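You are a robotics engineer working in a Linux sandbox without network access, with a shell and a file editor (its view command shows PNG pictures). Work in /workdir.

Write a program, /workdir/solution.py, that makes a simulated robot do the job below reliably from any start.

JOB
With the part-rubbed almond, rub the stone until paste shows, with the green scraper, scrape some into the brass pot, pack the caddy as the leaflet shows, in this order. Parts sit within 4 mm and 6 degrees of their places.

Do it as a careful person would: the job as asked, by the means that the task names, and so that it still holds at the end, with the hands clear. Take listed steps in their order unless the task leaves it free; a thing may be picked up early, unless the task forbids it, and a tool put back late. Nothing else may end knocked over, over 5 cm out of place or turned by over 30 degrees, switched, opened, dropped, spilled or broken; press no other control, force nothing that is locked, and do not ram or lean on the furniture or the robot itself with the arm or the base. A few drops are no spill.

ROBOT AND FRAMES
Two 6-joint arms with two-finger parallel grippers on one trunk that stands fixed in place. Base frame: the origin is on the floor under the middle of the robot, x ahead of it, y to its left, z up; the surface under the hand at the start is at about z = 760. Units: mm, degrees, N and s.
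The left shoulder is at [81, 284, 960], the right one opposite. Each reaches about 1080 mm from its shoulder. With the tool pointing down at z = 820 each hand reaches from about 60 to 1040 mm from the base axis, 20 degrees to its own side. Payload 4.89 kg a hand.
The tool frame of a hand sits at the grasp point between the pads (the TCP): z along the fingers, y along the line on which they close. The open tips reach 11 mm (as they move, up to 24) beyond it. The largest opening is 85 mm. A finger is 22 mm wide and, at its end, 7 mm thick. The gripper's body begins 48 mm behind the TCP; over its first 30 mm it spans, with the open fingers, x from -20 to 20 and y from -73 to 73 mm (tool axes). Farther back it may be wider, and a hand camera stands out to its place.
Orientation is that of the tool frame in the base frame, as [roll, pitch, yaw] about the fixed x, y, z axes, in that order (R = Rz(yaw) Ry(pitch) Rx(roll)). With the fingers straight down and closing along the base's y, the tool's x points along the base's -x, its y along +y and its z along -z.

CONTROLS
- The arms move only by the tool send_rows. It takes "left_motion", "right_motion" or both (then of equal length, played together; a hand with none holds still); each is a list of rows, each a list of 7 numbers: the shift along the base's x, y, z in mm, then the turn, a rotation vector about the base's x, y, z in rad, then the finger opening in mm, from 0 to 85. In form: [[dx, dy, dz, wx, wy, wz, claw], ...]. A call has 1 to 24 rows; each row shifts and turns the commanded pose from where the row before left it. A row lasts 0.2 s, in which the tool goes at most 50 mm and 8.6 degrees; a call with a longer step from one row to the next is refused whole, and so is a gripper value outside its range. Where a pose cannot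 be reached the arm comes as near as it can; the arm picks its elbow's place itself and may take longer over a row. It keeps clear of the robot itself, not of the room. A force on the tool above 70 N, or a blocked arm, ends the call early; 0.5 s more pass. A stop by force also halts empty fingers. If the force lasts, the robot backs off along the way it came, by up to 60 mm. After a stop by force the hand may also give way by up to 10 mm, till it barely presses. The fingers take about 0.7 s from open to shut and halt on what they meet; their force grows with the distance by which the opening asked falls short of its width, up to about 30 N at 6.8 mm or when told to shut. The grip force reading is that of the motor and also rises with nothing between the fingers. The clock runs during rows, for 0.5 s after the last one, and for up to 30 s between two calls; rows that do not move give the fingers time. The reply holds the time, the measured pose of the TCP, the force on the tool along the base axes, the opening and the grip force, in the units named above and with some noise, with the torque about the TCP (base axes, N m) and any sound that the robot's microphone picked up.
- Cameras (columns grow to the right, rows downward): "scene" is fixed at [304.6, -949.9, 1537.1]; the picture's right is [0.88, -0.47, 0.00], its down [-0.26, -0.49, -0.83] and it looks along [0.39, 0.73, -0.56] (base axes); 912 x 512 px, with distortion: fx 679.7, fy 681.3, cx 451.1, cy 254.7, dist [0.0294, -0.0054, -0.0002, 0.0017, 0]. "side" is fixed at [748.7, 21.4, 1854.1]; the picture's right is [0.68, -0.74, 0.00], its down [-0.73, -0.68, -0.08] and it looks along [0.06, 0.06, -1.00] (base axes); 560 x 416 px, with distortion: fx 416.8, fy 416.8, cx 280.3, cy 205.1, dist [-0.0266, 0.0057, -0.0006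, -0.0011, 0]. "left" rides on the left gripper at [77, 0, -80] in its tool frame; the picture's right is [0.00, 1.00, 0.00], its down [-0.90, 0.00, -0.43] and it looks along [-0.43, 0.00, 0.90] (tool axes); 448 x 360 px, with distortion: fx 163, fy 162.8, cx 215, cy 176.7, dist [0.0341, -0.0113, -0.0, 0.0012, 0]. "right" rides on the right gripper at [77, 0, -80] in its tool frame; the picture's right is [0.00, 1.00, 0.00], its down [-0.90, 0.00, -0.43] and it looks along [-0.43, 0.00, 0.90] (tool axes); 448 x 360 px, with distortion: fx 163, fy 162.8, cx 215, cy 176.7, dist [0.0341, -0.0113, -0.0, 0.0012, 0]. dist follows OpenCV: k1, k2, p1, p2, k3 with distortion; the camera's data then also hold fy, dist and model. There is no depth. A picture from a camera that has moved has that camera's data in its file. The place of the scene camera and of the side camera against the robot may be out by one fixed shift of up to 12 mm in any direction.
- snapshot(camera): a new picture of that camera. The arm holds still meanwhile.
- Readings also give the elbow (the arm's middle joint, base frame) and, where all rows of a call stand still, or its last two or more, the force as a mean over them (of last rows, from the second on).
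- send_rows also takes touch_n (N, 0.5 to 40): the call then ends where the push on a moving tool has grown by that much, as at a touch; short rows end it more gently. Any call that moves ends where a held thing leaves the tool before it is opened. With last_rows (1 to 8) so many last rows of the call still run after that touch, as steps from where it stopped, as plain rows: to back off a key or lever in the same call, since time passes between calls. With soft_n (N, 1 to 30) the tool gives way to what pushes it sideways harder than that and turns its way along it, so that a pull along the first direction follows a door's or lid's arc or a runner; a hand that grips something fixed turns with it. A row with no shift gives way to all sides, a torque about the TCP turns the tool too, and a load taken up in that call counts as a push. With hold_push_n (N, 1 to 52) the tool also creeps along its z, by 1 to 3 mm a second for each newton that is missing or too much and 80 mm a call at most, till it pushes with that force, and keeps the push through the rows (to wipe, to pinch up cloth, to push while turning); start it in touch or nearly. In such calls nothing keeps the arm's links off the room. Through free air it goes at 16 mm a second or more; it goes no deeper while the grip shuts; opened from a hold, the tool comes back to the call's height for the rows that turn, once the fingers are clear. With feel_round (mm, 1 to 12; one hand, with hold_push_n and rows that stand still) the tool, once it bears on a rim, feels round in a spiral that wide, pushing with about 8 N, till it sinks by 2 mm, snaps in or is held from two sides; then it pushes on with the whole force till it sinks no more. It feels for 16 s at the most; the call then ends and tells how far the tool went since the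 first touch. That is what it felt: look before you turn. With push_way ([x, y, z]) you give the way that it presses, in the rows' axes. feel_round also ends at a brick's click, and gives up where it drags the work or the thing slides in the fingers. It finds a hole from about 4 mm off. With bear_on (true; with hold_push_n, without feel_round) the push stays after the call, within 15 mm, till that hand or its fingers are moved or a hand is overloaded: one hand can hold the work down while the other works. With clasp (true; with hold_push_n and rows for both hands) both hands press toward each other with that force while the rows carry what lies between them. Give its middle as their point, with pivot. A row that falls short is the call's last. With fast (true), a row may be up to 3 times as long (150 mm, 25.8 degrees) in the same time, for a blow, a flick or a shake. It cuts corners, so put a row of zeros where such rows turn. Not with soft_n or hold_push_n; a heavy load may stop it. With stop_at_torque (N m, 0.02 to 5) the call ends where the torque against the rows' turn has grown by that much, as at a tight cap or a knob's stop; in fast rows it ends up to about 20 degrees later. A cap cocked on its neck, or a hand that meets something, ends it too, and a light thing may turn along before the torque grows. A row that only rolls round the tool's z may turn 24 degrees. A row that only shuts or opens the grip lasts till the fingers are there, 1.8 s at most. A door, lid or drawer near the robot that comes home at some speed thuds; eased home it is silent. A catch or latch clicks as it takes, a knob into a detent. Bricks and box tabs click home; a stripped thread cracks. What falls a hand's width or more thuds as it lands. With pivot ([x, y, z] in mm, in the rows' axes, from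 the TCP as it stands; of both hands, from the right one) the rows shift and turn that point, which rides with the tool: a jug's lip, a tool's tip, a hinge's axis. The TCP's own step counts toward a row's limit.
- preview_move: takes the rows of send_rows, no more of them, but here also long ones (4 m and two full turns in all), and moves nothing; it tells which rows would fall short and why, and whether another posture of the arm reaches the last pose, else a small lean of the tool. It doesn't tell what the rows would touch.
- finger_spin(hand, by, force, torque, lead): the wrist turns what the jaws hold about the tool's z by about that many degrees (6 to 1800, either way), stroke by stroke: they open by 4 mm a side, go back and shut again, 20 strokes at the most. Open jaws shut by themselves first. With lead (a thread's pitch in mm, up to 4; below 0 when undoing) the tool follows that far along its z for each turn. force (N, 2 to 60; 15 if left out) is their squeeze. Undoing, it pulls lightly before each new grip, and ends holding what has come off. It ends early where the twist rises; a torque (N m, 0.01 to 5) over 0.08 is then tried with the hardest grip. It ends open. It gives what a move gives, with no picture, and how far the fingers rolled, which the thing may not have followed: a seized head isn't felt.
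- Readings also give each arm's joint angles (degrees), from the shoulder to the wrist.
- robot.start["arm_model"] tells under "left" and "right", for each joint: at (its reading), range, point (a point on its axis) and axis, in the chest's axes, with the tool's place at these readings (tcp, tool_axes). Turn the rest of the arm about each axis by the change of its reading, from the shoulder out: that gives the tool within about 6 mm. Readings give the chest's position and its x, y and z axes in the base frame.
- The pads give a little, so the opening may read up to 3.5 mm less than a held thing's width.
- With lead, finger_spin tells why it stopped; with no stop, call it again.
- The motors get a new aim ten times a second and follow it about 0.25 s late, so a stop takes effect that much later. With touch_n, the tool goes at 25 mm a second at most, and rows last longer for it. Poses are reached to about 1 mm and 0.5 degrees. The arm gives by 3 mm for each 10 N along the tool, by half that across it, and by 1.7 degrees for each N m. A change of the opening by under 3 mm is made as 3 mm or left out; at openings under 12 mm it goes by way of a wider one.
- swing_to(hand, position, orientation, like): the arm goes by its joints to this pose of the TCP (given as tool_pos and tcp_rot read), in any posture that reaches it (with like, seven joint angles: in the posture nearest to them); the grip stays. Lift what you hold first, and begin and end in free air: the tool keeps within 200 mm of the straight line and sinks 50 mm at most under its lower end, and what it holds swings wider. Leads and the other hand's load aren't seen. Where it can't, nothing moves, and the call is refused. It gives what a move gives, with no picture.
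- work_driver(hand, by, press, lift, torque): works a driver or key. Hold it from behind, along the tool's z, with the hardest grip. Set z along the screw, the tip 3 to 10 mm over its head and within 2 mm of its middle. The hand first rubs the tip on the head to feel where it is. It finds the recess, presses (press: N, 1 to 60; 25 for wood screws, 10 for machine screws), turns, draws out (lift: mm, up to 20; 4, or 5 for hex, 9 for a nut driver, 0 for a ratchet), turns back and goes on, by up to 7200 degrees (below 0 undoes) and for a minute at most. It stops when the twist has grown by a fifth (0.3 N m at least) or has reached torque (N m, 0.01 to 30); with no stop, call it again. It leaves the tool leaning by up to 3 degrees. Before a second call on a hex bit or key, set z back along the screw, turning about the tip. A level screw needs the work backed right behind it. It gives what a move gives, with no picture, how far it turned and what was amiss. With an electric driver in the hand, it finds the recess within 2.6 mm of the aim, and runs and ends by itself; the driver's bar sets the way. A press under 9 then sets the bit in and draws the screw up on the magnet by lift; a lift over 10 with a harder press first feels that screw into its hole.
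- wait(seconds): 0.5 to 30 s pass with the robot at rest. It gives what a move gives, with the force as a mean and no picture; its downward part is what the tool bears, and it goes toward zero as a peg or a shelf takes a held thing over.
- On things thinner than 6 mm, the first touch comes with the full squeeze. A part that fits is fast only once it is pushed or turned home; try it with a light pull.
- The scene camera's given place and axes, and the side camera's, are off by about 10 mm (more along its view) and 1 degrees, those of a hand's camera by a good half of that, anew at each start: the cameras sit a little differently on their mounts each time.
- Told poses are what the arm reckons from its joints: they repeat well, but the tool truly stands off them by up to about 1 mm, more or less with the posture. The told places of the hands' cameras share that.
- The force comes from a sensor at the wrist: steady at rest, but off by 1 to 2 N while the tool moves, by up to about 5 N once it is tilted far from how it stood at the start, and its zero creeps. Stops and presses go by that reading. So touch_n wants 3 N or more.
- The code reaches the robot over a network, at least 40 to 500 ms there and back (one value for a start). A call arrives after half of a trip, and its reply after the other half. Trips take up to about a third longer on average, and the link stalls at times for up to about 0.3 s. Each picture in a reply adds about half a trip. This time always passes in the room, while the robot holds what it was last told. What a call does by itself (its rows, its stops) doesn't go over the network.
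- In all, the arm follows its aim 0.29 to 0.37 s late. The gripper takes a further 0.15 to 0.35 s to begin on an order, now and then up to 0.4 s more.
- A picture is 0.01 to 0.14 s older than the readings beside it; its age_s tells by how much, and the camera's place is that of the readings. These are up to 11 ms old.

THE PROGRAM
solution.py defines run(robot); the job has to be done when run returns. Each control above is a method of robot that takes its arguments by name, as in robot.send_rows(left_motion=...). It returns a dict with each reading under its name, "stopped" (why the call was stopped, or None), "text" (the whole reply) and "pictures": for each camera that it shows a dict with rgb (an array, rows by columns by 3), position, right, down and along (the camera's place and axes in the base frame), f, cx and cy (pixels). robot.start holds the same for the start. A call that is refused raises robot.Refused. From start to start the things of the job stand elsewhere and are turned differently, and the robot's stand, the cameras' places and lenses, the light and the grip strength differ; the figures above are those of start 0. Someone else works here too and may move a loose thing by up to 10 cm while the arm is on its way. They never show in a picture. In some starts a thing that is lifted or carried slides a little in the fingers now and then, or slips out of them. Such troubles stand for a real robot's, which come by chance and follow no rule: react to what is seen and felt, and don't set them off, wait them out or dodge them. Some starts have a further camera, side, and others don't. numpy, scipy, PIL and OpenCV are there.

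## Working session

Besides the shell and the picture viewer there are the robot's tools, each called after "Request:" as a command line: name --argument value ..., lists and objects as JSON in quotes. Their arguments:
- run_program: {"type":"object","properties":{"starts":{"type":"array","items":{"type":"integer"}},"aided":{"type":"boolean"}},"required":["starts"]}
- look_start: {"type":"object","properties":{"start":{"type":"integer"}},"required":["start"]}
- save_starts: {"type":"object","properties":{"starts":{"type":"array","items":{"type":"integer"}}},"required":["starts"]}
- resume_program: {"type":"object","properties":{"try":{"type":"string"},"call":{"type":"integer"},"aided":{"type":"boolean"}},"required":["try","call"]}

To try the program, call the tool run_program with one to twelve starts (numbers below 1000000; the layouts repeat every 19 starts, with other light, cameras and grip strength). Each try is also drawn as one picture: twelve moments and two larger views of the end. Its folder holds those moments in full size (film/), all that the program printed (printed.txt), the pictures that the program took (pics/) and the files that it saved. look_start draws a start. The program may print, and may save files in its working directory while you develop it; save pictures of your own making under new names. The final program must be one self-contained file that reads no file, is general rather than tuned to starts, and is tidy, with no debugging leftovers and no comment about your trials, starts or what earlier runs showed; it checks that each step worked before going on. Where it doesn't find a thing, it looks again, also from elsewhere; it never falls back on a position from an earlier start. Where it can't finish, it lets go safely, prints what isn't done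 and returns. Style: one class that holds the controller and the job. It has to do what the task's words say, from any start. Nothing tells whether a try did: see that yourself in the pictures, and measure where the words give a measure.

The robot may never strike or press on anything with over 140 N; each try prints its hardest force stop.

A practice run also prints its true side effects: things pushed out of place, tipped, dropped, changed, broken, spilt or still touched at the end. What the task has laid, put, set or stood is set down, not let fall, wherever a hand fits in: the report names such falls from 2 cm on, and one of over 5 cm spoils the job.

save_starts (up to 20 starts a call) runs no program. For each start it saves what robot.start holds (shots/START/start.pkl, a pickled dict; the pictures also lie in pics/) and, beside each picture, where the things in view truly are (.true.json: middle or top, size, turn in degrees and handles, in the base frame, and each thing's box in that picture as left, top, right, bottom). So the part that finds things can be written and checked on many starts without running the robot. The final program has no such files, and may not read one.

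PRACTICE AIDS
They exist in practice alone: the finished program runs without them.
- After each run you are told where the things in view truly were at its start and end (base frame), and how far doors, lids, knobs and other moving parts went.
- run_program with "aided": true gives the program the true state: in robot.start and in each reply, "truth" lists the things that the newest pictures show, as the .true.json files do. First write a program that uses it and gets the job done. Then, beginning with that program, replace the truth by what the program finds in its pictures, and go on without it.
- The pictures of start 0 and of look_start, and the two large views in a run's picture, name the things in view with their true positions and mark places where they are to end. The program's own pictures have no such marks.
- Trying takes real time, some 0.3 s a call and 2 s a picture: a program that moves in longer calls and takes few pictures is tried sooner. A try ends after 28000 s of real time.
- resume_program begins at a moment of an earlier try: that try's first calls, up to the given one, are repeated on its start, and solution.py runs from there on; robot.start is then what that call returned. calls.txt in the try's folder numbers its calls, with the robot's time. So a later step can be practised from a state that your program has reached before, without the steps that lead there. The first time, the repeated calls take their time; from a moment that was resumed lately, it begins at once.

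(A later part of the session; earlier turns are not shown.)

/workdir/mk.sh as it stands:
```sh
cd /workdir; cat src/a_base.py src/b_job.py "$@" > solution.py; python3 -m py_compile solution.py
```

```bash
cd /workdir && cat src/b_job.py
```

```text
# ------------------------------------------------------------------ the job

NEST_GAP = 8.8          # the almond wedges between fingertips this far apart
RUB_FORCE = 4.0
RUB_BOUTS = 6
RUB_SWING = 14.0
BLADE_EDGE = (60.0, 0.0, 0.0)
WORK_AREA = level((760, -80), TABLE_Z)


class Job:
    """Controller and job. A step that goes wrong raises RuntimeError and is tried again."""

    def __init__(self, robot):
        self.robot = robot
        self.readings = robot.start
        self.claw = {hand: 85.0 for hand in SIDE}
        self.mount = {hand: np.zeros(6) for hand in SIDE}
        self.held = {hand: None for hand in SIDE}       # (name, tool pose in the part's frame)
        self.steadying = None
        self.places = {}
        self.packed = []
        self.rubbed_at = None
        self.bouts_left = RUB_BOUTS
        self.wide_views = [make_view(picture, np.zeros(6)) for picture in robot.start["pictures"].values()]

    def run(self):
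        steps = [("find the caddy", self.survey), ("rub the stone", self.rub), ("scrape paste into the pot", self.fill_pot)]
        steps += [("pack the " + name, lambda name=name: self.pack(name)) for name in PARTS]
        while steps and self.attempt(*steps[0]):
            steps.pop(0)
        self.clear_hands()
        print("Not done: " + ", ".join(words for words, _ in steps) if steps else "Done.")

    def attempt(self, words, step):
        for _ in range(6):
            try:
                step()
                return True
            except (RuntimeError, self.robot.Refused) as trouble:
                print(f"Trying to {words}: {trouble}")
                self.clear_hands()
        return False

    def clear_hands(self):
        """Sets down what is held and takes both hands out of the way."""
        for hand in sorted(SIDE, key=lambda hand: self.held[hand] is not None):
            for _ in range(3):
                try:
                    if self.held[hand]:
                        self.set_down(hand)
                    self.park(hand)
                    break
                except (RuntimeError, self.robot.Refused) as trouble:
                    print(f"Clearing the {hand} hand: {trouble}")

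    # -------------------------------------------------------------- moving

    def pose(self, hand):
        return frame(turn("xyz", self.readings[hand + "_tcp_rot"]), self.readings[hand + "_tool_pos"])

    def gap(self, hand):
        return self.readings[hand + "_finger_gap"]

    def push(self, hand):
        return self.readings[hand + "_wrist_force"][2]

    def send(self, hand, steps, **options):
        """Plays the steps and tells why they were stopped, if they were."""
        for first in range(0, len(steps), 24):
            rows = [[*map(float, np.r_[step, 0, 0, 0][:6]), float(self.claw[hand])] for step in steps[first:first + 24]]
            self.readings = self.robot.send_rows(**{hand + "_motion": rows}, **options)
            stopped = self.readings["stopped"]
            if self.held[hand] and self.gap(hand) < PARTS[self.held[hand][0]].width - 6:
                name, self.held[hand] = self.held[hand][0], None
                self.places[name] = level(self.pose(hand)[:2, 3], TABLE_Z)
                raise RuntimeError(f"the {name} slipped out of the fingers")
            if stopped:
                return stopped
        return None

    def move(self, hand, *goals, pace=45):
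        goals = list(goals)
        for _ in range(3):
            stopped = self.send(hand, path_steps(hand, [self.pose(hand)] + goals, pace))
            if not stopped:
                return
            if "left the tool" not in stopped:
                break
        raise RuntimeError(stopped)

    def settle(self, hand, goal):
        """Takes out what is left of the way to a pose."""
        for _ in range(2):
            off = np.linalg.inv(goal) @ self.pose(hand)
            if apart(goal, self.pose(hand)) > 0.5 or Rotation.from_matrix(off[:3, :3]).magnitude() > 0.007:
                self.move(hand, goal)

    def feel(self, hand, goal, pace=2.0):
        """Moves slowly toward the goal and tells whether something was touched on the way."""
        return bool(self.send(hand, path_steps(hand, [self.pose(hand), goal], pace), touch_n=3))

    def grip(self, hand, opening, wait=1):
        self.claw[hand] = opening
        self.send(hand, [np.zeros(6)] * wait)

    def lowest(self, hand, pose):
        """Height of the lowest point of the fingers and of what they hold."""
        points = np.array([[-11, 0, 24], [11, 0, 24]], float)
        if self.held[hand]:
            name, grip = self.held[hand]
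            points = np.vstack([points, apply(np.linalg.inv(grip), np.vstack(PARTS[name].solids))])
        return apply(pose, points)[:, 2].min()

    def clear_height(self, hand, *poses):
        """A height that is free along the way through these poses; things are carried no higher than they must be."""
        if not self.held[hand]:
            return TABLE_Z + 70
        way_points = np.linspace(poses[0][:2, 3], poses[-1][:2, 3], 30)
        if "pot" in self.packed and np.linalg.norm(way_points - self.places["pot"][:2, 3], axis=1).min() < 110:
            return TABLE_Z + (68 if "lid" in self.packed else 46)
        return TABLE_Z + 42

    def travel(self, hand, goal, opening=None):
        """Goes up, across and down to the goal, after the other hand has made way."""
        if self.steadying != OTHER[hand]:
            self.park(OTHER[hand])
        self.cross(hand, goal, opening)

    def cross(self, hand, goal, opening=None):
        start = self.pose(hand)
        height = self.clear_height(hand, start, goal)
        over = [raised(pose, height - self.lowest(hand, pose)) for pose in (start, goal)
                if self.lowest(hand, pose) < height - 2]
        if self.lowest(hand, start) < height - 15:
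            self.move(hand, over.pop(0), pace=15)
        if opening is not None:
            self.claw[hand] = opening
        self.move(hand, *over, *over[-1:], goal, pace=30 if self.held[hand] else 45)

    def park(self, hand):
        if self.steadying == hand:
            self.steadying = None
        rest = tool_pose((470, 590 * SIDE[hand], 1000), 0)
        if apart(self.pose(hand), rest) > 30:
            self.cross(hand, rest, None if self.held[hand] else 85)

    # -------------------------------------------------------------- looking

    def snap(self, camera):
        picture = self.robot.snapshot(camera=camera)["pictures"][camera]
        return make_view(picture, self.mount.get(camera, np.zeros(6)))

    def look(self, hand, point, heading, height=175, aside=0.0):
        """A picture of a point on the table from as nearly above it as the arm allows."""
        eye = np.array([point[0], point[1], TABLE_Z + height])
        poses = [tool_pose(eye - short * way(heading + swing), heading + swing, lean, CAMERA + [0, aside, 0])
                 for short, lean in ((18, 0), (60, 0), (100, 12), (140, 25))
                 for swing in (0, 30, -30, 60, -60, 90, -90, 120, -120, 150, -150, 180)]
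        pose = next((pose for pose in poses if reaches(hand, pose)), None)
        if pose is None:
            raise RuntimeError("a thing lies out of reach")
        self.travel(hand, raised(pose, max(0, self.clear_height(hand, pose) - self.lowest(hand, pose))),
                    None if self.held[hand] else 85)
        return self.snap(hand)

    def nearer_hand(self, pose):
        busy = [hand for hand in SIDE if self.held[hand]]
        return busy[0] if busy else "left" if pose[1, 3] > 0 else "right"

    def overviews(self):
        """The wide pictures at hand, then new ones from more and more places."""
        yield from list(self.wide_views)
        self.wide_views = []
        for x, y in ((600, -250), (600, 200), (760, -150), (740, 350), (480, -550), (450, 450), (720, -600), (450, -50)):
            hand = self.nearer_hand(level((x, y), TABLE_Z))
            pose = tool_pose((x, y, TABLE_Z + 320), 0, 20 if x > 700 else 5, CAMERA)
            if reaches(hand, pose):
                self.park(OTHER[hand])
                self.travel(hand, pose, None if self.held[hand] else 85)
                self.wide_views.append(self.snap(hand))
                yield self.wide_views[-1]
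        yield self.snap("scene")

    def search(self, name, rough, near):
        """Looks closely where a thing was last seen, then wherever a wide picture hints at it."""
        def guesses():
            yield from [self.places[name]] if name in self.places else []
            for view in self.overviews():
                yield from (guess for guess in rough(view) if guess is not None)

        tried = []
        for guess in guesses():
            distance = np.linalg.norm(guess[:2, 3] - shoulder(self.nearer_hand(guess))[:2])
            if 330 < distance < 1090 and all(apart(guess, other) > 45 for other in tried):
                tried.append(guess)
                found = near(guess)
                if found is not None and apart(found, guess) > 30:
                    found = near(found)
                if found is not None:
                    self.places[name] = found
                    return found
        raise RuntimeError(f"the {name} is nowhere to be seen")

    def survey(self):
        self.locate_caddy()
        for hand in SIDE:
            self.calibrate(hand)

    def locate_caddy(self):
        def near(guess):
            across = wrap(bearing(guess[:, 0]) + 90, 180)
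            view = self.look(self.nearer_hand(guess), guess[:3, 3], across, 250)
            return find_caddy(view, level(guess[:2, 3], TABLE_Z), 300, 300, self.packed)

        return self.search("caddy", lambda view: [find_caddy(view, WORK_AREA, 360, 680, self.packed)], near)

    def calibrate(self, hand):
        """Finds how the hand's camera sits on its mount, from the caddy's lettering seen from four sides."""
        caddy = self.places["caddy"]
        across = wrap(bearing(caddy[:, 0]) + 90, 180)
        stands = ((across, 0), (across + 90, 60), (across + 25, 0), (across - 90, 60))
        views = [self.look(hand, caddy[:3, 3] - back * way(heading), heading) for heading, back in stands]
        told, mount, shift = [view.told for view in views], np.zeros(6), np.zeros(3)

        def misses(values):
            pose = caddy @ level(values[6:8], 0, values[8])
            return np.concatenate([values[:6] / [5, 5, 8, 0.6, 0.6, 0.6]]
                                  + [label_misses(remount(camera, values[:6]), seen, pose)
                                     for camera, seen in zip(told, labels)])

        for rough in (True, False, False):
            labels = []
            for view in views:
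                view.pose, pose = remount(view.told, mount), caddy @ level(shift[:2], 0, shift[2])
                if rough:
                    pose = fit(view, CADDY, pose, spans=(20, 10, 8))[0]
                labels.append(find_labels(view, pose, self.packed, 10 if rough else 5))
            solved = least_squares(misses, np.r_[mount, shift], loss="soft_l1")
            mount, shift = solved.x[:6], solved.x[6:]
        if sum(len(seen) >= 3 for seen in labels) < 3 or np.percentile(np.abs(solved.fun), 85) > 3:
            raise RuntimeError("the caddy's lettering does not agree between the pictures")
        self.mount[hand], self.places["caddy"] = mount, caddy @ level(shift[:2], 0, shift[2])

    def see_caddy(self, hand, name, heading, aside):
        """A near picture of a part's place; brings the caddy's pose up to date."""
        for _ in range(3):
            view = self.look(hand, self.slot(name)[:3, 3], heading, 165, aside)
            caddy = refine_caddy(view, self.places["caddy"], self.packed)
            if caddy is not None and apart(caddy, self.places["caddy"]) < 12:
                self.places["caddy"] = caddy
                return view
            self.locate_caddy()
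            aside = -aside
        raise RuntimeError("the caddy cannot be made out")

    def slot(self, name):
        x, y, z = PARTS[name].slot
        return self.places["caddy"] @ level((x, y), z)

    def locate(self, name, planner):
        """The exact pose of a loose part, seen by the hand that `planner` would take it with."""
        part = PARTS[name]

        def near(guess):
            hand, grip = planner(guess) or (self.nearer_hand(guess), tool_pose(np.zeros(3), 0))
            view = self.look(hand, guess[:3, 3], heading_and_tilt(hand, guess @ grip)[0], 175,
                             45 if self.held[hand] else 0)
            found = measure(view, part, level(guess[:2, 3], TABLE_Z), 110)
            if found is not None and part.period == 180:
                found = level(found[:2, 3], found[2, 3], wrap(bearing(found[:, 0]), 180))
            return found

        return self.search(name, lambda view: spot(view, part, WORK_AREA, 340, 660, 2.5), near)

    def locate_stone(self):
        """Finds the stone, and the almond on it."""
        def near(guess):
            hand = self.nearer_hand(guess)
            view = self.look(hand, guess[:3, 3], outward(hand, guess[:3, 3]), 190, 60 if self.held[hand] else 0)
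            stone = find_stone(view, guess, 200, 200)
            almond = None if stone is None else measure(view, ALMOND, stone, 50, (STONE_HUE,))
            self.places["almond"] = almond
            return None if almond is None else stone

        return self.search("stone", lambda view: [find_stone(view, WORK_AREA, 400, 660)], near)

    # -------------------------------------------------------------- taking and setting down

    def plan_grip(self, name, pose, goal=None, hands=tuple(SIDE), headings=(0, 180)):
        """The hand and grip, as upright and easy as can be, that reach a part and its goal; or None."""
        part, options = PARTS[name], []
        ends = [pose] if goal is None else [pose, goal if part.period else frame(pose[:3, :3], goal[:3, 3])]
        for lean in (0, 8, -8, 16, -16):
            tips = (part.hold, 0, part.tips + 11 * abs(np.sin(np.radians(lean))))
            for hand in hands:
                for heading in headings if part.period else range(0, 360, 15):
                    grip = tool_pose(tips, heading, lean, (0, 0, tip_length(part.width)))
                    poses = [raised(end @ grip, height) for end in ends for height in (0, 70)]
                    if reaches(hand, *poses):
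                        twist = max(abs(heading_and_tilt(hand, each)[0]) for each in poses)
                        stretch = max(np.linalg.norm(arm_plane(hand, each)[2]) for each in poses)
                        options.append((stretch + 0.5 * twist + 40 * abs(lean), hand, grip))
        return min(options, key=lambda option: option[0])[1:] if options else None

    def pick(self, name, planner):
        """Takes a part from where it lies and tells which hand has it."""
        part = PARTS[name]
        pose = self.locate(name, planner)
        plan = planner(pose)
        if plan is None:
            raise RuntimeError(f"the {name} lies out of reach")
        hand, grip = plan
        over = raised(pose @ grip, part.height - part.tips + 8)
        self.travel(hand, over, part.width + 14)
        self.settle(hand, over)
        if self.feel(hand, pose @ grip, 4) and self.pose(hand)[2, 3] > (pose @ grip)[2, 3] + 2.5:
            raise RuntimeError(f"the fingers met something above the {name}")
        self.grip(hand, 0)
        if abs(self.gap(hand) - part.width) > 4:
            self.grip(hand, part.width + 14)
            raise RuntimeError(f"the fingers did not close on the {name}")
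        lying = np.linalg.inv(self.pose(hand)) @ pose
        inside = np.linalg.inv(grip)
        inside[[0, 2], 3] = lying[[0, 2], 3]
        self.held[hand] = (name, np.linalg.inv(inside))
        return hand

    def lower(self, hand, goal, rise):
        """Lowers the held part from `rise` above the goal until it bears; tells how high above it that is."""
        pose = goal @ self.held[hand][1]
        self.settle(hand, raised(pose, rise))
        self.feel(hand, raised(self.pose(hand), -rise - 6))
        return self.pose(hand)[2, 3] - pose[2, 3]

    def let_go(self, hand):
        (name, grip), self.held[hand] = self.held[hand], None
        lying = self.pose(hand) @ np.linalg.inv(grip)
        self.places[name] = level(lying[:2, 3], lying[2, 3], bearing(lying[:, 0]))
        self.grip(hand, PARTS[name].width + 9)
        self.move(hand, raised(self.pose(hand), 30), pace=10)

    def set_down(self, hand):
        """Lays the held part back on the table."""
        name, grip = self.held[hand]
        goal = level(self.places[name][:2, 3], TABLE_Z, bearing(self.places[name][:, 0]))
        self.travel(hand, raised(goal @ grip, 25))
        self.lower(hand, goal, 25)
        self.let_go(hand)

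    # -------------------------------------------------------------- rubbing

    def steady(self, hand, working, gap):
        """Holds the stone down with the fingertips, as far as can be from the other hand's poses."""
        stone, options = self.places["stone"][:3, 3], []
        busy = [hand_balls(pose, gap) for pose in working] + [(self.places["almond"][None, :3, 3], np.array([8.0]))]
        for place in range(60, 181, 10):
            for side in range(80, 161, 10):
                pose = tool_pose(stone + 39 * way(place * SIDE[hand]), side * SIDE[hand] + 180, 39, (11, 0, 24.3))
                if reaches(hand, pose, raised(pose, 60)):
                    room = min(clearance(hand_balls(pose, 14), balls) for balls in busy)
                    options.append((room - 0.02 * abs(place - side), pose))
        if not options:
            raise RuntimeError("the stone lies out of reach")
        pose = max(options, key=lambda option: option[0])[1]
        self.cross(hand, raised(pose, 14), 14)
        if not self.feel(hand, raised(pose, -6)) or abs(self.pose(hand)[2, 3] - pose[2, 3]) > 4:
            raise RuntimeError("the fingertips did not come down on the stone")
        self.send(hand, [np.zeros(6)] * 6, hold_push_n=11, push_way=[0, 0, -1], bear_on=True)
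        self.steadying = hand

    @staticmethod
    def plan_nest(hand, almond):
        """The least lean, along the almond, with which this hand can rub; None if it cannot."""
        for lean in (0, 9, 12, 15, 18, 21, 24, 27, 30):
            pose = Job.nest(hand, almond, lean)
            if reaches(hand, raised(pose, 55), *(moved(pose, side * 22 * pose[:3, 1]) for side in (-1, 1))):
                return lean
        return None

    @staticmethod
    def nest(hand, almond, lean):
        """The pose in which the almond sits between the fingertips: at their middle, or at their low corners."""
        ahead = outward(hand, almond[:3, 3])
        heading = ahead + wrap(bearing(almond[:, 0]) - ahead, 180)
        return tool_pose(almond[:3, 3] + [0, 0, 2.5], heading, lean, (11.5 if lean else 2, 0, 24.2))

    def see_almond(self, hand, lean):
        self.move(hand, raised(self.nest(hand, self.places["almond"], lean), 40), pace=20)
        almond = measure(self.snap(hand), ALMOND, level(self.places["almond"][:2, 3], STONE_Z), 40, (STONE_HUE,))
        if almond is None or apart(almond, self.places["stone"]) > 55:
            raise RuntimeError("the almond is not where it was")
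        self.places["almond"] = almond
        return almond

    def rub(self):
        """Rubs in bouts; a bout counts if the almond bore the push and went along with the fingers."""
        stone = self.locate_stone()
        almond = self.places["almond"]
        leans = {hand: self.plan_nest(hand, almond) for hand in ("right", "left")}
        hand = min(leans, key=lambda hand: 99 if leans[hand] is None else leans[hand])
        lean = leans[hand]
        if lean is None:
            raise RuntimeError("the almond lies out of reach")
        if self.rubbed_at is None:
            off = almond[:3, 3] - stone[:3, 3]
            self.rubbed_at = off * min(1, 16 / np.linalg.norm(off))
        middle = stone[:3, 3] + self.rubbed_at
        nest = self.nest(hand, frame(almond[:3, :3], middle), lean)
        working = [self.nest(hand, almond, lean)] + [moved(nest, side * 20 * nest[:3, 1]) for side in (-1, 1)]
        self.travel(hand, raised(moved(working[0], -90 * way(outward(hand, middle))), 70), NEST_GAP + 8)
        self.steady(OTHER[hand], working, NEST_GAP)
        self.move(hand, raised(working[0], 45))
        almond = self.see_almond(hand, lean)
        floor = self.feel_stone(hand, self.nest(hand, almond, lean))
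        for bout in range(self.bouts_left + 5):
            end = middle + (-1) ** bout * 4 * nest[:3, 1]
            bore = self.drag_almond(hand, lean, floor, end, 3)
            self.bouts_left -= bore and apart(self.see_almond(hand, lean), level(end, STONE_Z)) < 5
            if not bore:
                self.see_almond(hand, lean)
            if self.bouts_left <= 0:
                break
        else:
            raise RuntimeError("the almond does not stay between the fingertips")
        self.park(OTHER[hand])
        ends = [middle + side * 33 * nest[:3, 1] for side in (-1, 1)]
        ends = [end for end in ends if reaches(hand, moved(nest, end - middle))] or ends
        self.see_almond(hand, lean)
        self.drag_almond(hand, lean, floor, min(ends, key=lambda end: np.linalg.norm(end - stone[:3, 3])), 0)

    def feel_stone(self, hand, nest):
        """The height of the TCP at which the fingertips touch the stone beside the almond."""
        beside = moved(nest, -30 * way(heading_and_tilt(hand, nest)[0]))
        if self.steadying and clearance(hand_balls(beside, NEST_GAP), hand_balls(self.pose(self.steadying), 14)) < 5:
            beside = moved(nest, 24 * SIDE[hand] * nest[:3, 1])
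        self.claw[hand] = NEST_GAP
        self.move(hand, raised(beside, 25), raised(beside, 7), pace=12)
        if not self.feel(hand, raised(beside, -8), 1.5) or abs(self.pose(hand)[2, 3] - nest[2, 3] + 2.5) > 2.5:
            raise RuntimeError("the stone's face is not where it should be")
        floor = self.pose(hand)[2, 3]
        self.move(hand, raised(beside, 15), pace=12)
        return floor

    def drag_almond(self, hand, lean, floor, end, calls):
        """Presses the almond on the stone, rubs it to and fro for some calls and leaves it at `end`.
        Tells whether it was felt to bear the push."""
        almond = self.places["almond"]
        nest = self.nest(hand, almond, lean)
        self.claw[hand] = NEST_GAP
        self.move(hand, raised(nest, 15), raised(nest, 8), pace=8)
        self.grip(hand, NEST_GAP, 3)
        self.settle(hand, raised(nest, 8))
        free = self.push(hand)
        self.feel(hand, raised(self.pose(hand), floor + 0.8 - self.pose(hand)[2, 3]), 1.5)
        pushes, to_go = [], end - almond[:3, 3]
        swings = np.diff(RUB_SWING * np.sin(np.linspace(0, 8 * np.pi, 25)))

        def press(gain):
            deeper = gain * np.clip(RUB_FORCE - self.push(hand) + free, -3, 4)
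            return np.array([0, 0, max(-deeper, floor + 1.2 - self.pose(hand)[2, 3])])

        self.send(hand, [press(0.3), np.zeros(3)] + [to_go / 8] * 8)
        for _ in range(calls):
            steps = np.outer(swings, nest[:3, 1])
            steps[0] += press(0.15)
            if self.send(hand, steps):
                break
            pushes.append(np.linalg.norm(np.array(self.readings[hand + "_wrist_force"]) - [0, 0, free]))
        self.grip(hand, NEST_GAP + 8)
        self.move(hand, raised(self.pose(hand), 12), pace=12)
        self.places["almond"] = moved(almond, to_go)
        return len(pushes) == calls > 0 and np.mean(pushes) > 1.5

    # -------------------------------------------------------------- scraping

    def fill_pot(self):
        if self.bouts_left > 0:
            self.rub()
        self.locate("pot", lambda pose: self.plan_grip("pot", pose, hands=("right",)))
        hand = self.pick("scraper", lambda pose: self.plan_grip("scraper", pose, hands=("right",), headings=(180,)))
        for lanes in ((0,), (-13, 13)):
            self.scrape(hand, lanes)
            self.snap(hand)
            self.wipe_into_pot(hand)
        self.locate("pot", lambda pose: (hand, tool_pose(np.zeros(3), 0)))
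        self.set_down(hand)

    def blade_pose(self, hand, point, heading, slope):
        """The pose that sets the blade's edge on a point, the handle rising by `slope` toward `heading`."""
        inside = np.linalg.inv(self.held[hand][1])
        return tool_pose(point, heading, slope - np.degrees(np.arcsin(inside[2, 0])), apply(inside, BLADE_EDGE))

    def scrape(self, hand, lanes):
        """Pushes the blade's edge over the rubbed patch, lane by lane, keeping clear of the almond."""
        stone = self.locate_stone()
        middle, almond = stone[:3, 3] + self.rubbed_at, self.places["almond"]
        heading = outward(hand, middle)
        ahead, across = way(heading), way(heading + 90)
        slope = next((slope for slope in (38, 44, 50) if
                      reaches(hand, raised(self.blade_pose(hand, middle + 24 * ahead, heading, slope), 10))), 55)
        body = apply(almond, ALMOND.solids[0]) - middle
        strokes = []
        for lane in lanes:
            in_lane = (body @ ahead)[np.abs(body @ across - lane) < 13]
            first, last = min([22, *(in_lane[in_lane > 0] - 7)]), max([-24, *(in_lane[in_lane <= 0] + 4)])
            poses = [self.blade_pose(hand, middle + lane * across + run * ahead, heading, slope)
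                     for run in np.arange(first, last, -2)]
            poses = [pose for pose in poses if reaches(hand, pose)]
            if len(poses) > 5:
                strokes.append((poses[0], poses[-1]))
        if not strokes:
            raise RuntimeError("the blade cannot get at the rubbed patch")
        self.travel(hand, raised(moved(strokes[0][0], -90 * ahead), 60))
        self.steady(OTHER[hand], [pose for stroke in strokes for pose in stroke], PARTS["scraper"].width)
        for first, last in strokes:
            self.move(hand, raised(first, 16), raised(first, 7), pace=20)
            if not self.feel(hand, raised(first, -10), 1.5):
                raise RuntimeError("the blade did not meet the stone")
            self.send(hand, [[0, 0, -0.8]] + [(last - first)[:3, 3] / 10] * 10)
            self.move(hand, raised(self.pose(hand), 16), pace=12)
        self.move(hand, raised(self.pose(hand), 25))
        self.park(OTHER[hand])

    def wipe_into_pot(self, hand):
        """Draws the blade's edge backward over the pot's floor."""
        pot = self.locate("pot", lambda pose: (hand, tool_pose(np.zeros(3), 0)))
        heading = outward(hand, pot[:3, 3]) - 15
        ahead = way(heading)
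        floor = np.array([pot[0, 3], pot[1, 3], POT_FLOOR_Z])
        start = self.blade_pose(hand, floor - 11 * ahead, heading, 58)
        self.travel(hand, raised(start, 40))
        self.move(hand, raised(start, 28))
        for _ in range(4):
            self.feel(hand, raised(start, -8), 2.5)
            if abs(self.pose(hand)[2, 3] - start[2, 3]) > 7:
                raise RuntimeError("the blade did not meet the pot's floor")
            self.send(hand, [[0, 0, -0.8]] + [2 * ahead] * 7 + [np.zeros(3), [0, 0, 4], [0, 0, 4], np.zeros(3)])
            self.move(hand, raised(start, 8), pace=8)
        self.move(hand, raised(start, 42), pace=15)
        self.snap(hand)

    # -------------------------------------------------------------- packing

    def pack(self, name):
        part = PARTS[name]
        hand = self.pick(name, lambda pose: self.plan_grip(name, pose, self.slot(name)))
        grip = self.held[hand][1]
        turned = self.places[name][:3, :3]
        self.snap(hand)

        def goal():
            return self.slot(name) if part.period else frame(turned, self.slot(name)[:3, 3])

        self.see_caddy(hand, name, heading_and_tilt(hand, goal() @ grip)[0], 30 if part.radius > 30 else 0)
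        self.travel(hand, raised(goal() @ grip, part.wall + 8))
        high = self.lower(hand, goal(), part.wall + 8)
        print(name, "high", round(high, 1))
        self.let_go(hand)
        self.packed.append(name)
        self.see_caddy(hand, name, heading_and_tilt(hand, self.pose(hand))[0], 0)


def run(robot):
    Job(robot).run()
```

```bash
cd /workdir && cat src/z_dbg.py && cat tmp/t3.py && ls runs | tail -5 && ls shots | head -30
```

```text
import pickle as _pk
NM={'pot':'brass pot','lid':'pot lid','nutmeg':'nutmeg','turmeric':'turmeric root','sandalwood':'sandalwood stick','scraper':'green scraper','spatula':'face-pack spatula','caddy':'teak caddy','stone':'rubbing stone','almond':'part-rubbed almond'}
np.set_printoptions(precision=1,suppress=True,linewidth=200)
_log=open('log.txt','w')
def LOG(*a): print(*a,file=_log,flush=True)
class Spy:
    def __init__(s,r):
        s.r=r; s.start=r.start; s.Refused=r.Refused; s.T={}; s.n=0; s.clock=0; s.note(r.start)
    def note(s,r):
        tr=r.get('truth'); s.clock=r.get('clock',s.clock)
        if tr:
            for t in (tr['things'] if isinstance(tr,dict) else tr): s.T[t['name']]=t
        return r
    def send_rows(s,**k):
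        s.n+=1; r=s.note(s.r.send_rows(**k))
        odd=[x for x in r if 'reach' in x]
        if odd or (r['stopped'] and 'as much as' not in r['stopped']): LOG('  !!',s.n,odd,r['stopped'])
        if getattr(s,'verbose',0):
            h='left' if 'left_motion' in k else 'right'; LOG('    ',s.n,r[h+'_tool_pos'],r[h+'_wrist_force'],r[h+'_finger_gap'],r[h+'_gripper_force'],'touch' if r['stopped'] else '')
        return r
    def snapshot(s,camera):
        import sys
        s.n+=1; r=s.note(s.r.snapshot(camera=camera)); j=s.job
        names=[]; f=sys._getframe(2)
        while f: names.append(f.f_code.co_name); f=f.f_back
        tag=[n for n in names if n not in('look','near','search','w','<listcomp>','guesses','snap')][0]
        p=dict(r['pictures'][camera]); p.update(truth=dict(s.T),mount=j.mount.get(camera),places=dict(j.places),held=j.held.get(camera),packed=list(j.packed),tool=j.pose(camera) if camera in SIDE else None,hand=camera)
        _pk.dump(p,open(f'v{s.n:03d}_{tag}.pkl','wb'))
        return r
def _wrap(name):
    f=getattr(Job,name)
    def w(s,*a,**k):
        R=s.robot; v=getattr(R,'verbose',0)
        if name in('rub','fill_pot','pack','scrape','wipe_into_pot','set_down','steady','pick'): LOG(f'[{R.n} t{R.clock:.0f}]',name,[x for x in a if isinstance(x,(str,tuple))])
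        if name in('rub','fill_pot','pack'): _pk.dump({x:y for x,y in s.__dict__.items() if x not in('robot','readings','wide_views')},open(f's{R.n:03d}.pkl','wb'))
        if name in('drag_almond','scrape','wipe_into_pot','lower'): R.verbose=1
        def rel(n,P,t=None):
            t=R.T.get(NM[n]); 
            if t is None or P is None: return 'n/a'
            return f"{n} off {apply(np.linalg.inv(P),t['centre'])[:2]} yaw {wrap(t['yaw']-bearing(P[:,0])):.1f} foot {t['foot_top_z'][0]-P[2,3]:.1f} tilt {t['tilt']}"
        if name in('lower','scrape','wipe_into_pot'): n,g=s.held[a[0]]; LOG('  in hand',rel(n,s.pose(a[0])@np.linalg.inv(g)))
        try: r=f(s,*a,**k)
        except RuntimeError as e:
            if name in('rub','fill_pot','pack','survey'): LOG('  FAIL',R.n,e)
            raise
        finally: R.verbose=v
        if name=='search': LOG('  found',R.n,rel(a[0],r), rel('almond',s.places['almond']) if a[0]=='stone' else '')
        if name=='see_almond': LOG('  ',rel('almond',r),'left',s.bouts_left)
        if name=='calibrate': LOG('  mount',a[0],s.mount[a[0]],rel('caddy',s.places['caddy']))
        if name=='see_caddy': LOG('  ',R.n,rel('caddy',s.places['caddy']))
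        if name=='lower': LOG('  high %.1f'%r)
        if name=='pack' and 'teak caddy' in R.T:
            c=R.T['teak caddy']; x,y,z=PARTS[a[0]].slot; LOG('  PACKED',rel(a[0],level(c['centre'],760,c['yaw'])@level((x,y),z)))
        return r
    setattr(Job,name,w)
for _n in 'survey rub fill_pot pack scrape wipe_into_pot set_down steady pick search see_almond calibrate see_caddy lower drag_almond'.split(): _wrap(_n)
def run(robot):
    spy=Spy(robot); spy.job=job=Job(spy); job.run()
import sys,json,pickle; sys.path.insert(0,'.')
from solution import *
np.set_printoptions(precision=0,suppress=True,linewidth=200)
NM={'pot':'brass pot','lid':'pot lid','nutmeg':'nutmeg','turmeric':'turmeric root','sandalwood':'sandalwood stick','scraper':'green scraper','spatula':'face-pack spatula','caddy':'teak caddy','stone':'rubbing stone','almond':'part-rubbed almond'}
class Stop(Exception): pass
for i in range(19):
    T={}
    for cam in ('side','right','left','scene'):
        for t in json.load(open(f'shots/{i}/pics/000_{cam}.true.json'))['things']: T[t['name']]=t
    j=Job.__new__(Job); j.places={n:level(T[m]['centre'],775.2 if n in('stone','almond') else 760,T[m]['yaw']) for n,m in NM.items()}; j.held={'left':None,'right':None}
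    al=j.places['almond']; st=j.places['stone']; le={h:j.plan_nest(h,al) for h in('right','left')}; h=min(le,key=lambda h:99 if le[h] is None else le[h]); n=j.nest(h,al,le[h])
    out=[]
    def cross(hand,p,o): out.append(raised(p,-14)); raise Stop
    j.cross=cross; W=[n]+[moved(n,s*20*n[:3,1]) for s in(-1,1)]
    def rep(W,g): p=out[-1]; return 'pl%.0f sd%.0f room %.0f'%(bearing(apply(p,[11,0,24.3])-st[:3,3]),bearing(-p[:3,2]),min(clearance(hand_balls(p,14),hand_balls(w,g)) for w in W))
    try: j.steady(OTHER[h],W,9)
    except Stop: pass
    s=f'{i} {h[0]}{le[h]} {rep(W,9)} |'
    hand,g=j.plan_grip('scraper',j.places['scraper'],hands=('right',),headings=(180,)); j.held['right']=('scraper',g); s+=' a%.0f'%np.degrees(np.arcsin(np.linalg.inv(g)[2,0]))
    j.rubbed_at=al[:3,3]-st[:3,3]; j.locate_stone=lambda:st; j.travel=lambda *a:None; j.places['almond']=moved(al,33*n[:3,1])
    def steady(hand,W,g):
        global s
        s+=' sl%.0f '%np.degrees(np.arccos(-W[0][2,2]))+str([(round((apply(p@np.linalg.inv(j.held['right'][1]),BLADE_EDGE)-al[:3,3])@way(outward('right',al[:3,3])))) for p in W])
        try: Job.steady(j,hand,W,g)
        finally: s+=rep(W,14)
    j.steady=steady
    try: j.scrape('right',(0,-13,13))
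    except Stop: pass
    for nme in PARTS:
        p=j.plan_grip(nme,j.places[nme],j.slot(nme)); s+=' '+('None' if p is None else p[0][0]+'%.0f'%np.degrees(np.arccos(-p[1][2,2])))
    print(s)
036_start8
037_start12
037_start17
038_start12
039_start13
0
1
10
11
12
13
14
15
16
17
18
2
3
4
5
6
7
8
9
```

```bash
cd /workdir && python3 tmp/t3.py && sh mk.sh src/z_dbg.py
```

```text
0 l18 pl-110 sd-120 room -22 | a8 sl47 [18, -22, 18, -22, 7, -23]pl130 sd90 room 14 r0 r0 l0 l0 l0 l0 r0
1 l27 pl-130 sd-120 room -24 | a-0 sl50 [21, -23, 22, -22, 9, -23]pl120 sd100 room 13 r0 r0 l0 l0 l0 l0 r0
2 r9 pl100 sd130 room 3 | a-0 sl38 [22, -22, 22, -22, 2, -22]pl130 sd120 room 8 r0 r0 l0 l0 l0 r0 r0
3 r9 pl60 sd90 room -18 | a-0 sl38 [20, -22, 21, -23, 20, -22]pl90 sd90 room 3 r0 r0 l0 l0 l0 l0 r0
4 r9 pl90 sd110 room 4 | a-0 sl38 [22, -22, 22, -22, 7, -23]pl120 sd120 room 10 r0 r0 l0 l0 l0 l0 r0
5 r0 pl90 sd100 room -22 | a-0 sl38 [19, -23, 22, -22, 19, -23]pl110 sd110 room 5 r0 r0 l0 l0 r0 r0 r0
6 r0 pl110 sd100 room -1 | a-0 sl38 [22, -22, 22, -22, 7, -23]pl110 sd110 room 8 r0 r0 r0 r0 l0 r0 r0
7 r0 pl130 sd130 room -31 | a-0 sl38 [18, -22, 22, -22, 15, -23]pl120 sd120 room -0 r0 r0 l0 l0 r0 r0 r0
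8 l18 pl-60 sd-100 room -14 | a-0 sl38 [18, -22, 22, -22, 15, -23]pl130 sd120 room 6 r0 r0 l0 l0 l0 l0 r0
9 l21 pl-70 sd-100 room -4 | a-0 sl38 [18, -22, 22, -22, 18, -22]pl120 sd110 room 4 r0 r0 l0 l0 l0 l0 r0
10 r0 pl80 sd80 room 4 | a-0 sl38 [18, -22, 22, -22, 15, -23]pl120 sd110 room 7 r0 r0 l0 l0 l0 l0 r0
11 l0 pl-110 sd-120 room -16 | a-0 sl38 [22, -22, 22, -22, 3, -23]pl130 sd130 room 8 r0 r0 l0 l0 l0 l0 r0
12 r0 pl90 sd90 room 4 | a-0 sl38 [20, -22, 22, -22, 10, -24]pl90 sd90 room 8 r0 r0 r0 r0 r0 r0 r0
13 r0 pl70 sd90 room 1 | a-0 sl38 [18, -22, 22, -22, 16, -22]pl90 sd90 room 6 r0 r0 l0 l0 l0 r0 r0
14 l24 pl-80 sd-100 room -3 | a-0 sl38 [20, -24, 20, -24, 20, -24]pl120 sd120 room 1 r0 r0 l0 l0 l0 l0 r0
15 r0 pl70 sd90 room 4 | a-0 sl38 [18, -22, 22, -22, 16, -22]pl120 sd120 room 6 r0 r0 l0 l0 l0 l0 r0
16 l21 pl-70 sd-100 room -5 | a-0 sl38 [18, -22, 22, -22, 17, -23]pl110 sd110 room 6 r0 r0 l0 l0 l0 l0 r0
17 r0 pl80 sd100 room 3 | a16 sl22 [21, -23, 22, -22, 9, -23]pl150 sd140 room 11 r0 r0 r0 r0 r0 r0 r0
18 r0 pl80 sd100 room -1 | a-0 sl38 [19, -23, 22, -22, 11, -23]pl110 sd110 room 7 r0 r0 l8 l0 l0 r0 r0
```

Request:
run_program --starts '[12,13]' --aided true

```text
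start 12: the program ran to its end; ended at 1133 s after 518 calls; force stops 0; side effects: none; picture: runs/040_start12/film.png
truly, at the start (base frame, mm): part-rubbed almond middle [806.0, -218.0, 779.0], turned 145.0 degrees; rubbing stone middle [809.0, -204.0, 769.0], turned -93.0 degrees; green scraper middle [518.0, 16.0, 767.0], turned 95.0 degrees; brass pot middle [716.0, -367.0, 773.0], turned -85.0 degrees; teak caddy middle [561.0, -224.0, 769.0], turned -99.0 degrees; face-pack spatula middle [527.0, -519.0, 764.0], turned 95.0 degrees; sandalwood stick middle [608.0, 44.0, 768.0], turned 6.0 degrees; turmeric root middle [605.0, 128.0, 767.0], turned -15.0 degrees; nutmeg middle [582.0, 177.0, 769.0], turned 13.0 degrees; pot lid middle [620.0, -447.0, 773.0], turned -91.0 degrees; almond middle [700.0, 4.0, 764.0], turned -52.0 degrees; almond middle [737.0, 67.0, 768.0], turned 103.0 degrees; almond middle [711.0, 151.0, 764.0], turned 28.0 degrees; small steel bowl middle [735.0, -466.0, 775.0], turned -92.0 degrees; wide steel bowl middle [753.0, 63.0, 776.0], turned -92.0 degrees; almond middle [752.0, 49.0, 768.0], turned -72.0 degrees
truly, at the end (base frame, mm): part-rubbed almond middle [829.0, -194.0, 779.0], turned 133.0 degrees; rubbing stone middle [812.0, -204.0, 769.0], turned -94.0 degrees; green scraper middle [515.0, 27.0, 767.0], turned 96.0 degrees; brass pot middle [728.0, -373.0, 773.0], turned -83.0 degrees; teak caddy middle [561.0, -224.0, 769.0], turned -99.0 degrees; face-pack spatula middle [527.0, -519.0, 764.0], turned 95.0 degrees; sandalwood stick middle [608.0, 44.0, 768.0], turned 6.0 degrees; turmeric root middle [605.0, 128.0, 767.0], turned -15.0 degrees; nutmeg middle [582.0, 177.0, 769.0],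 turned 13.0 degrees; pot lid middle [620.0, -447.0, 773.0], turned -91.0 degrees; small steel bowl middle [735.0, -466.0, 775.0], turned -92.0 degrees; teaspoon middle [741.0, -597.0, 767.0], turned -6.0 degrees; lid middle [784.0, -683.0, 800.0], turned -92.0 degrees; little glass jar middle [784.0, -683.0, 781.0], turned -92.0 degrees; sponge middle [738.0, -842.0, 776.0]; hand mirror middle [758.0, 388.0, 766.0], turned -84.0 degrees
Trying to scrape paste into the pot: the pot is nowhere to be seen
Trying to scrape paste into the pot: the pot is nowhere to be seen
Trying to scrape paste into the pot: the pot is nowhere to be seen
Trying to scrape paste into the pot: the pot is nowhere to be seen
Trying to scrape paste into the pot: the pot is nowhere to be seen
Trying to scrape paste into the pot: the pot is nowhere to be seen
Not done: scrape paste into the pot, pack the pot, pack the lid, pack the nutmeg, pack the turmeric, pack the sandalwood, pack the scraper, pack the spatula

start 13: the program ran to its end; ended at 496 s after 228 calls; force stops 0; side effects: none; picture: runs/040_start13/film.png
truly, at the start (base frame, mm): part-rubbed almond middle [886.0, -120.0, 779.0], turned 136.0 degrees; rubbing stone middle [892.0, -106.0, 769.0], turned -102.0 degrees; green scraper middle [664.0, 46.0, 767.0], turned 155.0 degrees; brass pot middle [835.0, -297.0, 773.0], turned -98.0 degrees; teak caddy middle [643.0, -166.0, 769.0], turned -113.0 degrees; face-pack spatula middle [704.0, -491.0, 764.0], turned 0.0 degrees; sandalwood stick middle [676.0, 114.0, 768.0], turned 177.0 degrees; turmeric root middle [706.0, 183.0, 767.0], turned 5.0 degrees; nutmeg middle [699.0, 224.0, 769.0], turned -16.0 degrees; pot lid middle [699.0, -404.0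, 773.0], turned -99.0 degrees; almond middle [790.0, 202.0, 764.0], turned 30.0 degrees; small steel bowl middle [837.0, -414.0, 775.0], turned -90.0 degrees; almond middle [820.0, 120.0, 768.0], turned 105.0 degrees; almond middle [838.0, 132.0, 768.0], turned 80.0 degrees; wide steel bowl middle [835.0, 116.0, 776.0], turned -90.0 degrees; almond middle [835.0, 102.0, 768.0], turned -70.0 degrees
truly, at the end (base frame, mm): part-rubbed almond middle [886.0, -120.0, 779.0], turned 134.0 degrees; rubbing stone middle [892.0, -106.0, 769.0], turned -102.0 degrees; green scraper middle [664.0, 44.0, 767.0], turned 156.0 degrees; brass pot middle [835.0, -297.0, 773.0], turned -98.0 degrees; teak caddy middle [643.0, -166.0, 769.0], turned -113.0 degrees; face-pack spatula middle [704.0, -491.0, 764.0], turned 0.0 degrees; sandalwood stick middle [676.0, 114.0, 768.0], turned 177.0 degrees; turmeric root middle [706.0, 183.0, 767.0], turned 5.0 degrees; nutmeg middle [699.0, 224.0, 769.0], turned -16.0 degrees; pot lid middle [699.0, -404.0, 773.0], turned -99.0 degrees; right table drawer middle [669.0, -474.0, 645.0], slid to 0.0 (shut 0.0, open 300.0)
truly, parts that move: right table drawer slides from 0 (shut) to 300 (open) mm: 0 at the start, 0 to 0 on the way, 0 at the end
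Trying to scrape paste into the pot: the blade cannot get at the rubbed patch
Trying to scrape paste into the pot: the blade cannot get at the rubbed patch
Trying to scrape paste into the pot: the blade cannot get at the rubbed patch
Trying to scrape paste into the pot: the blade cannot get at the rubbed patch
Trying to scrape paste into the pot: the blade cannot get at the rubbed patch
Trying to scrape paste into the pot: the blade cannot get at the rubbed patch
Not done: scrape paste into the pot, pack the pot, pack the lid, pack the nutmeg, pack the turmeric, pack the sandalwood, pack the scraper, pack the spatula
```

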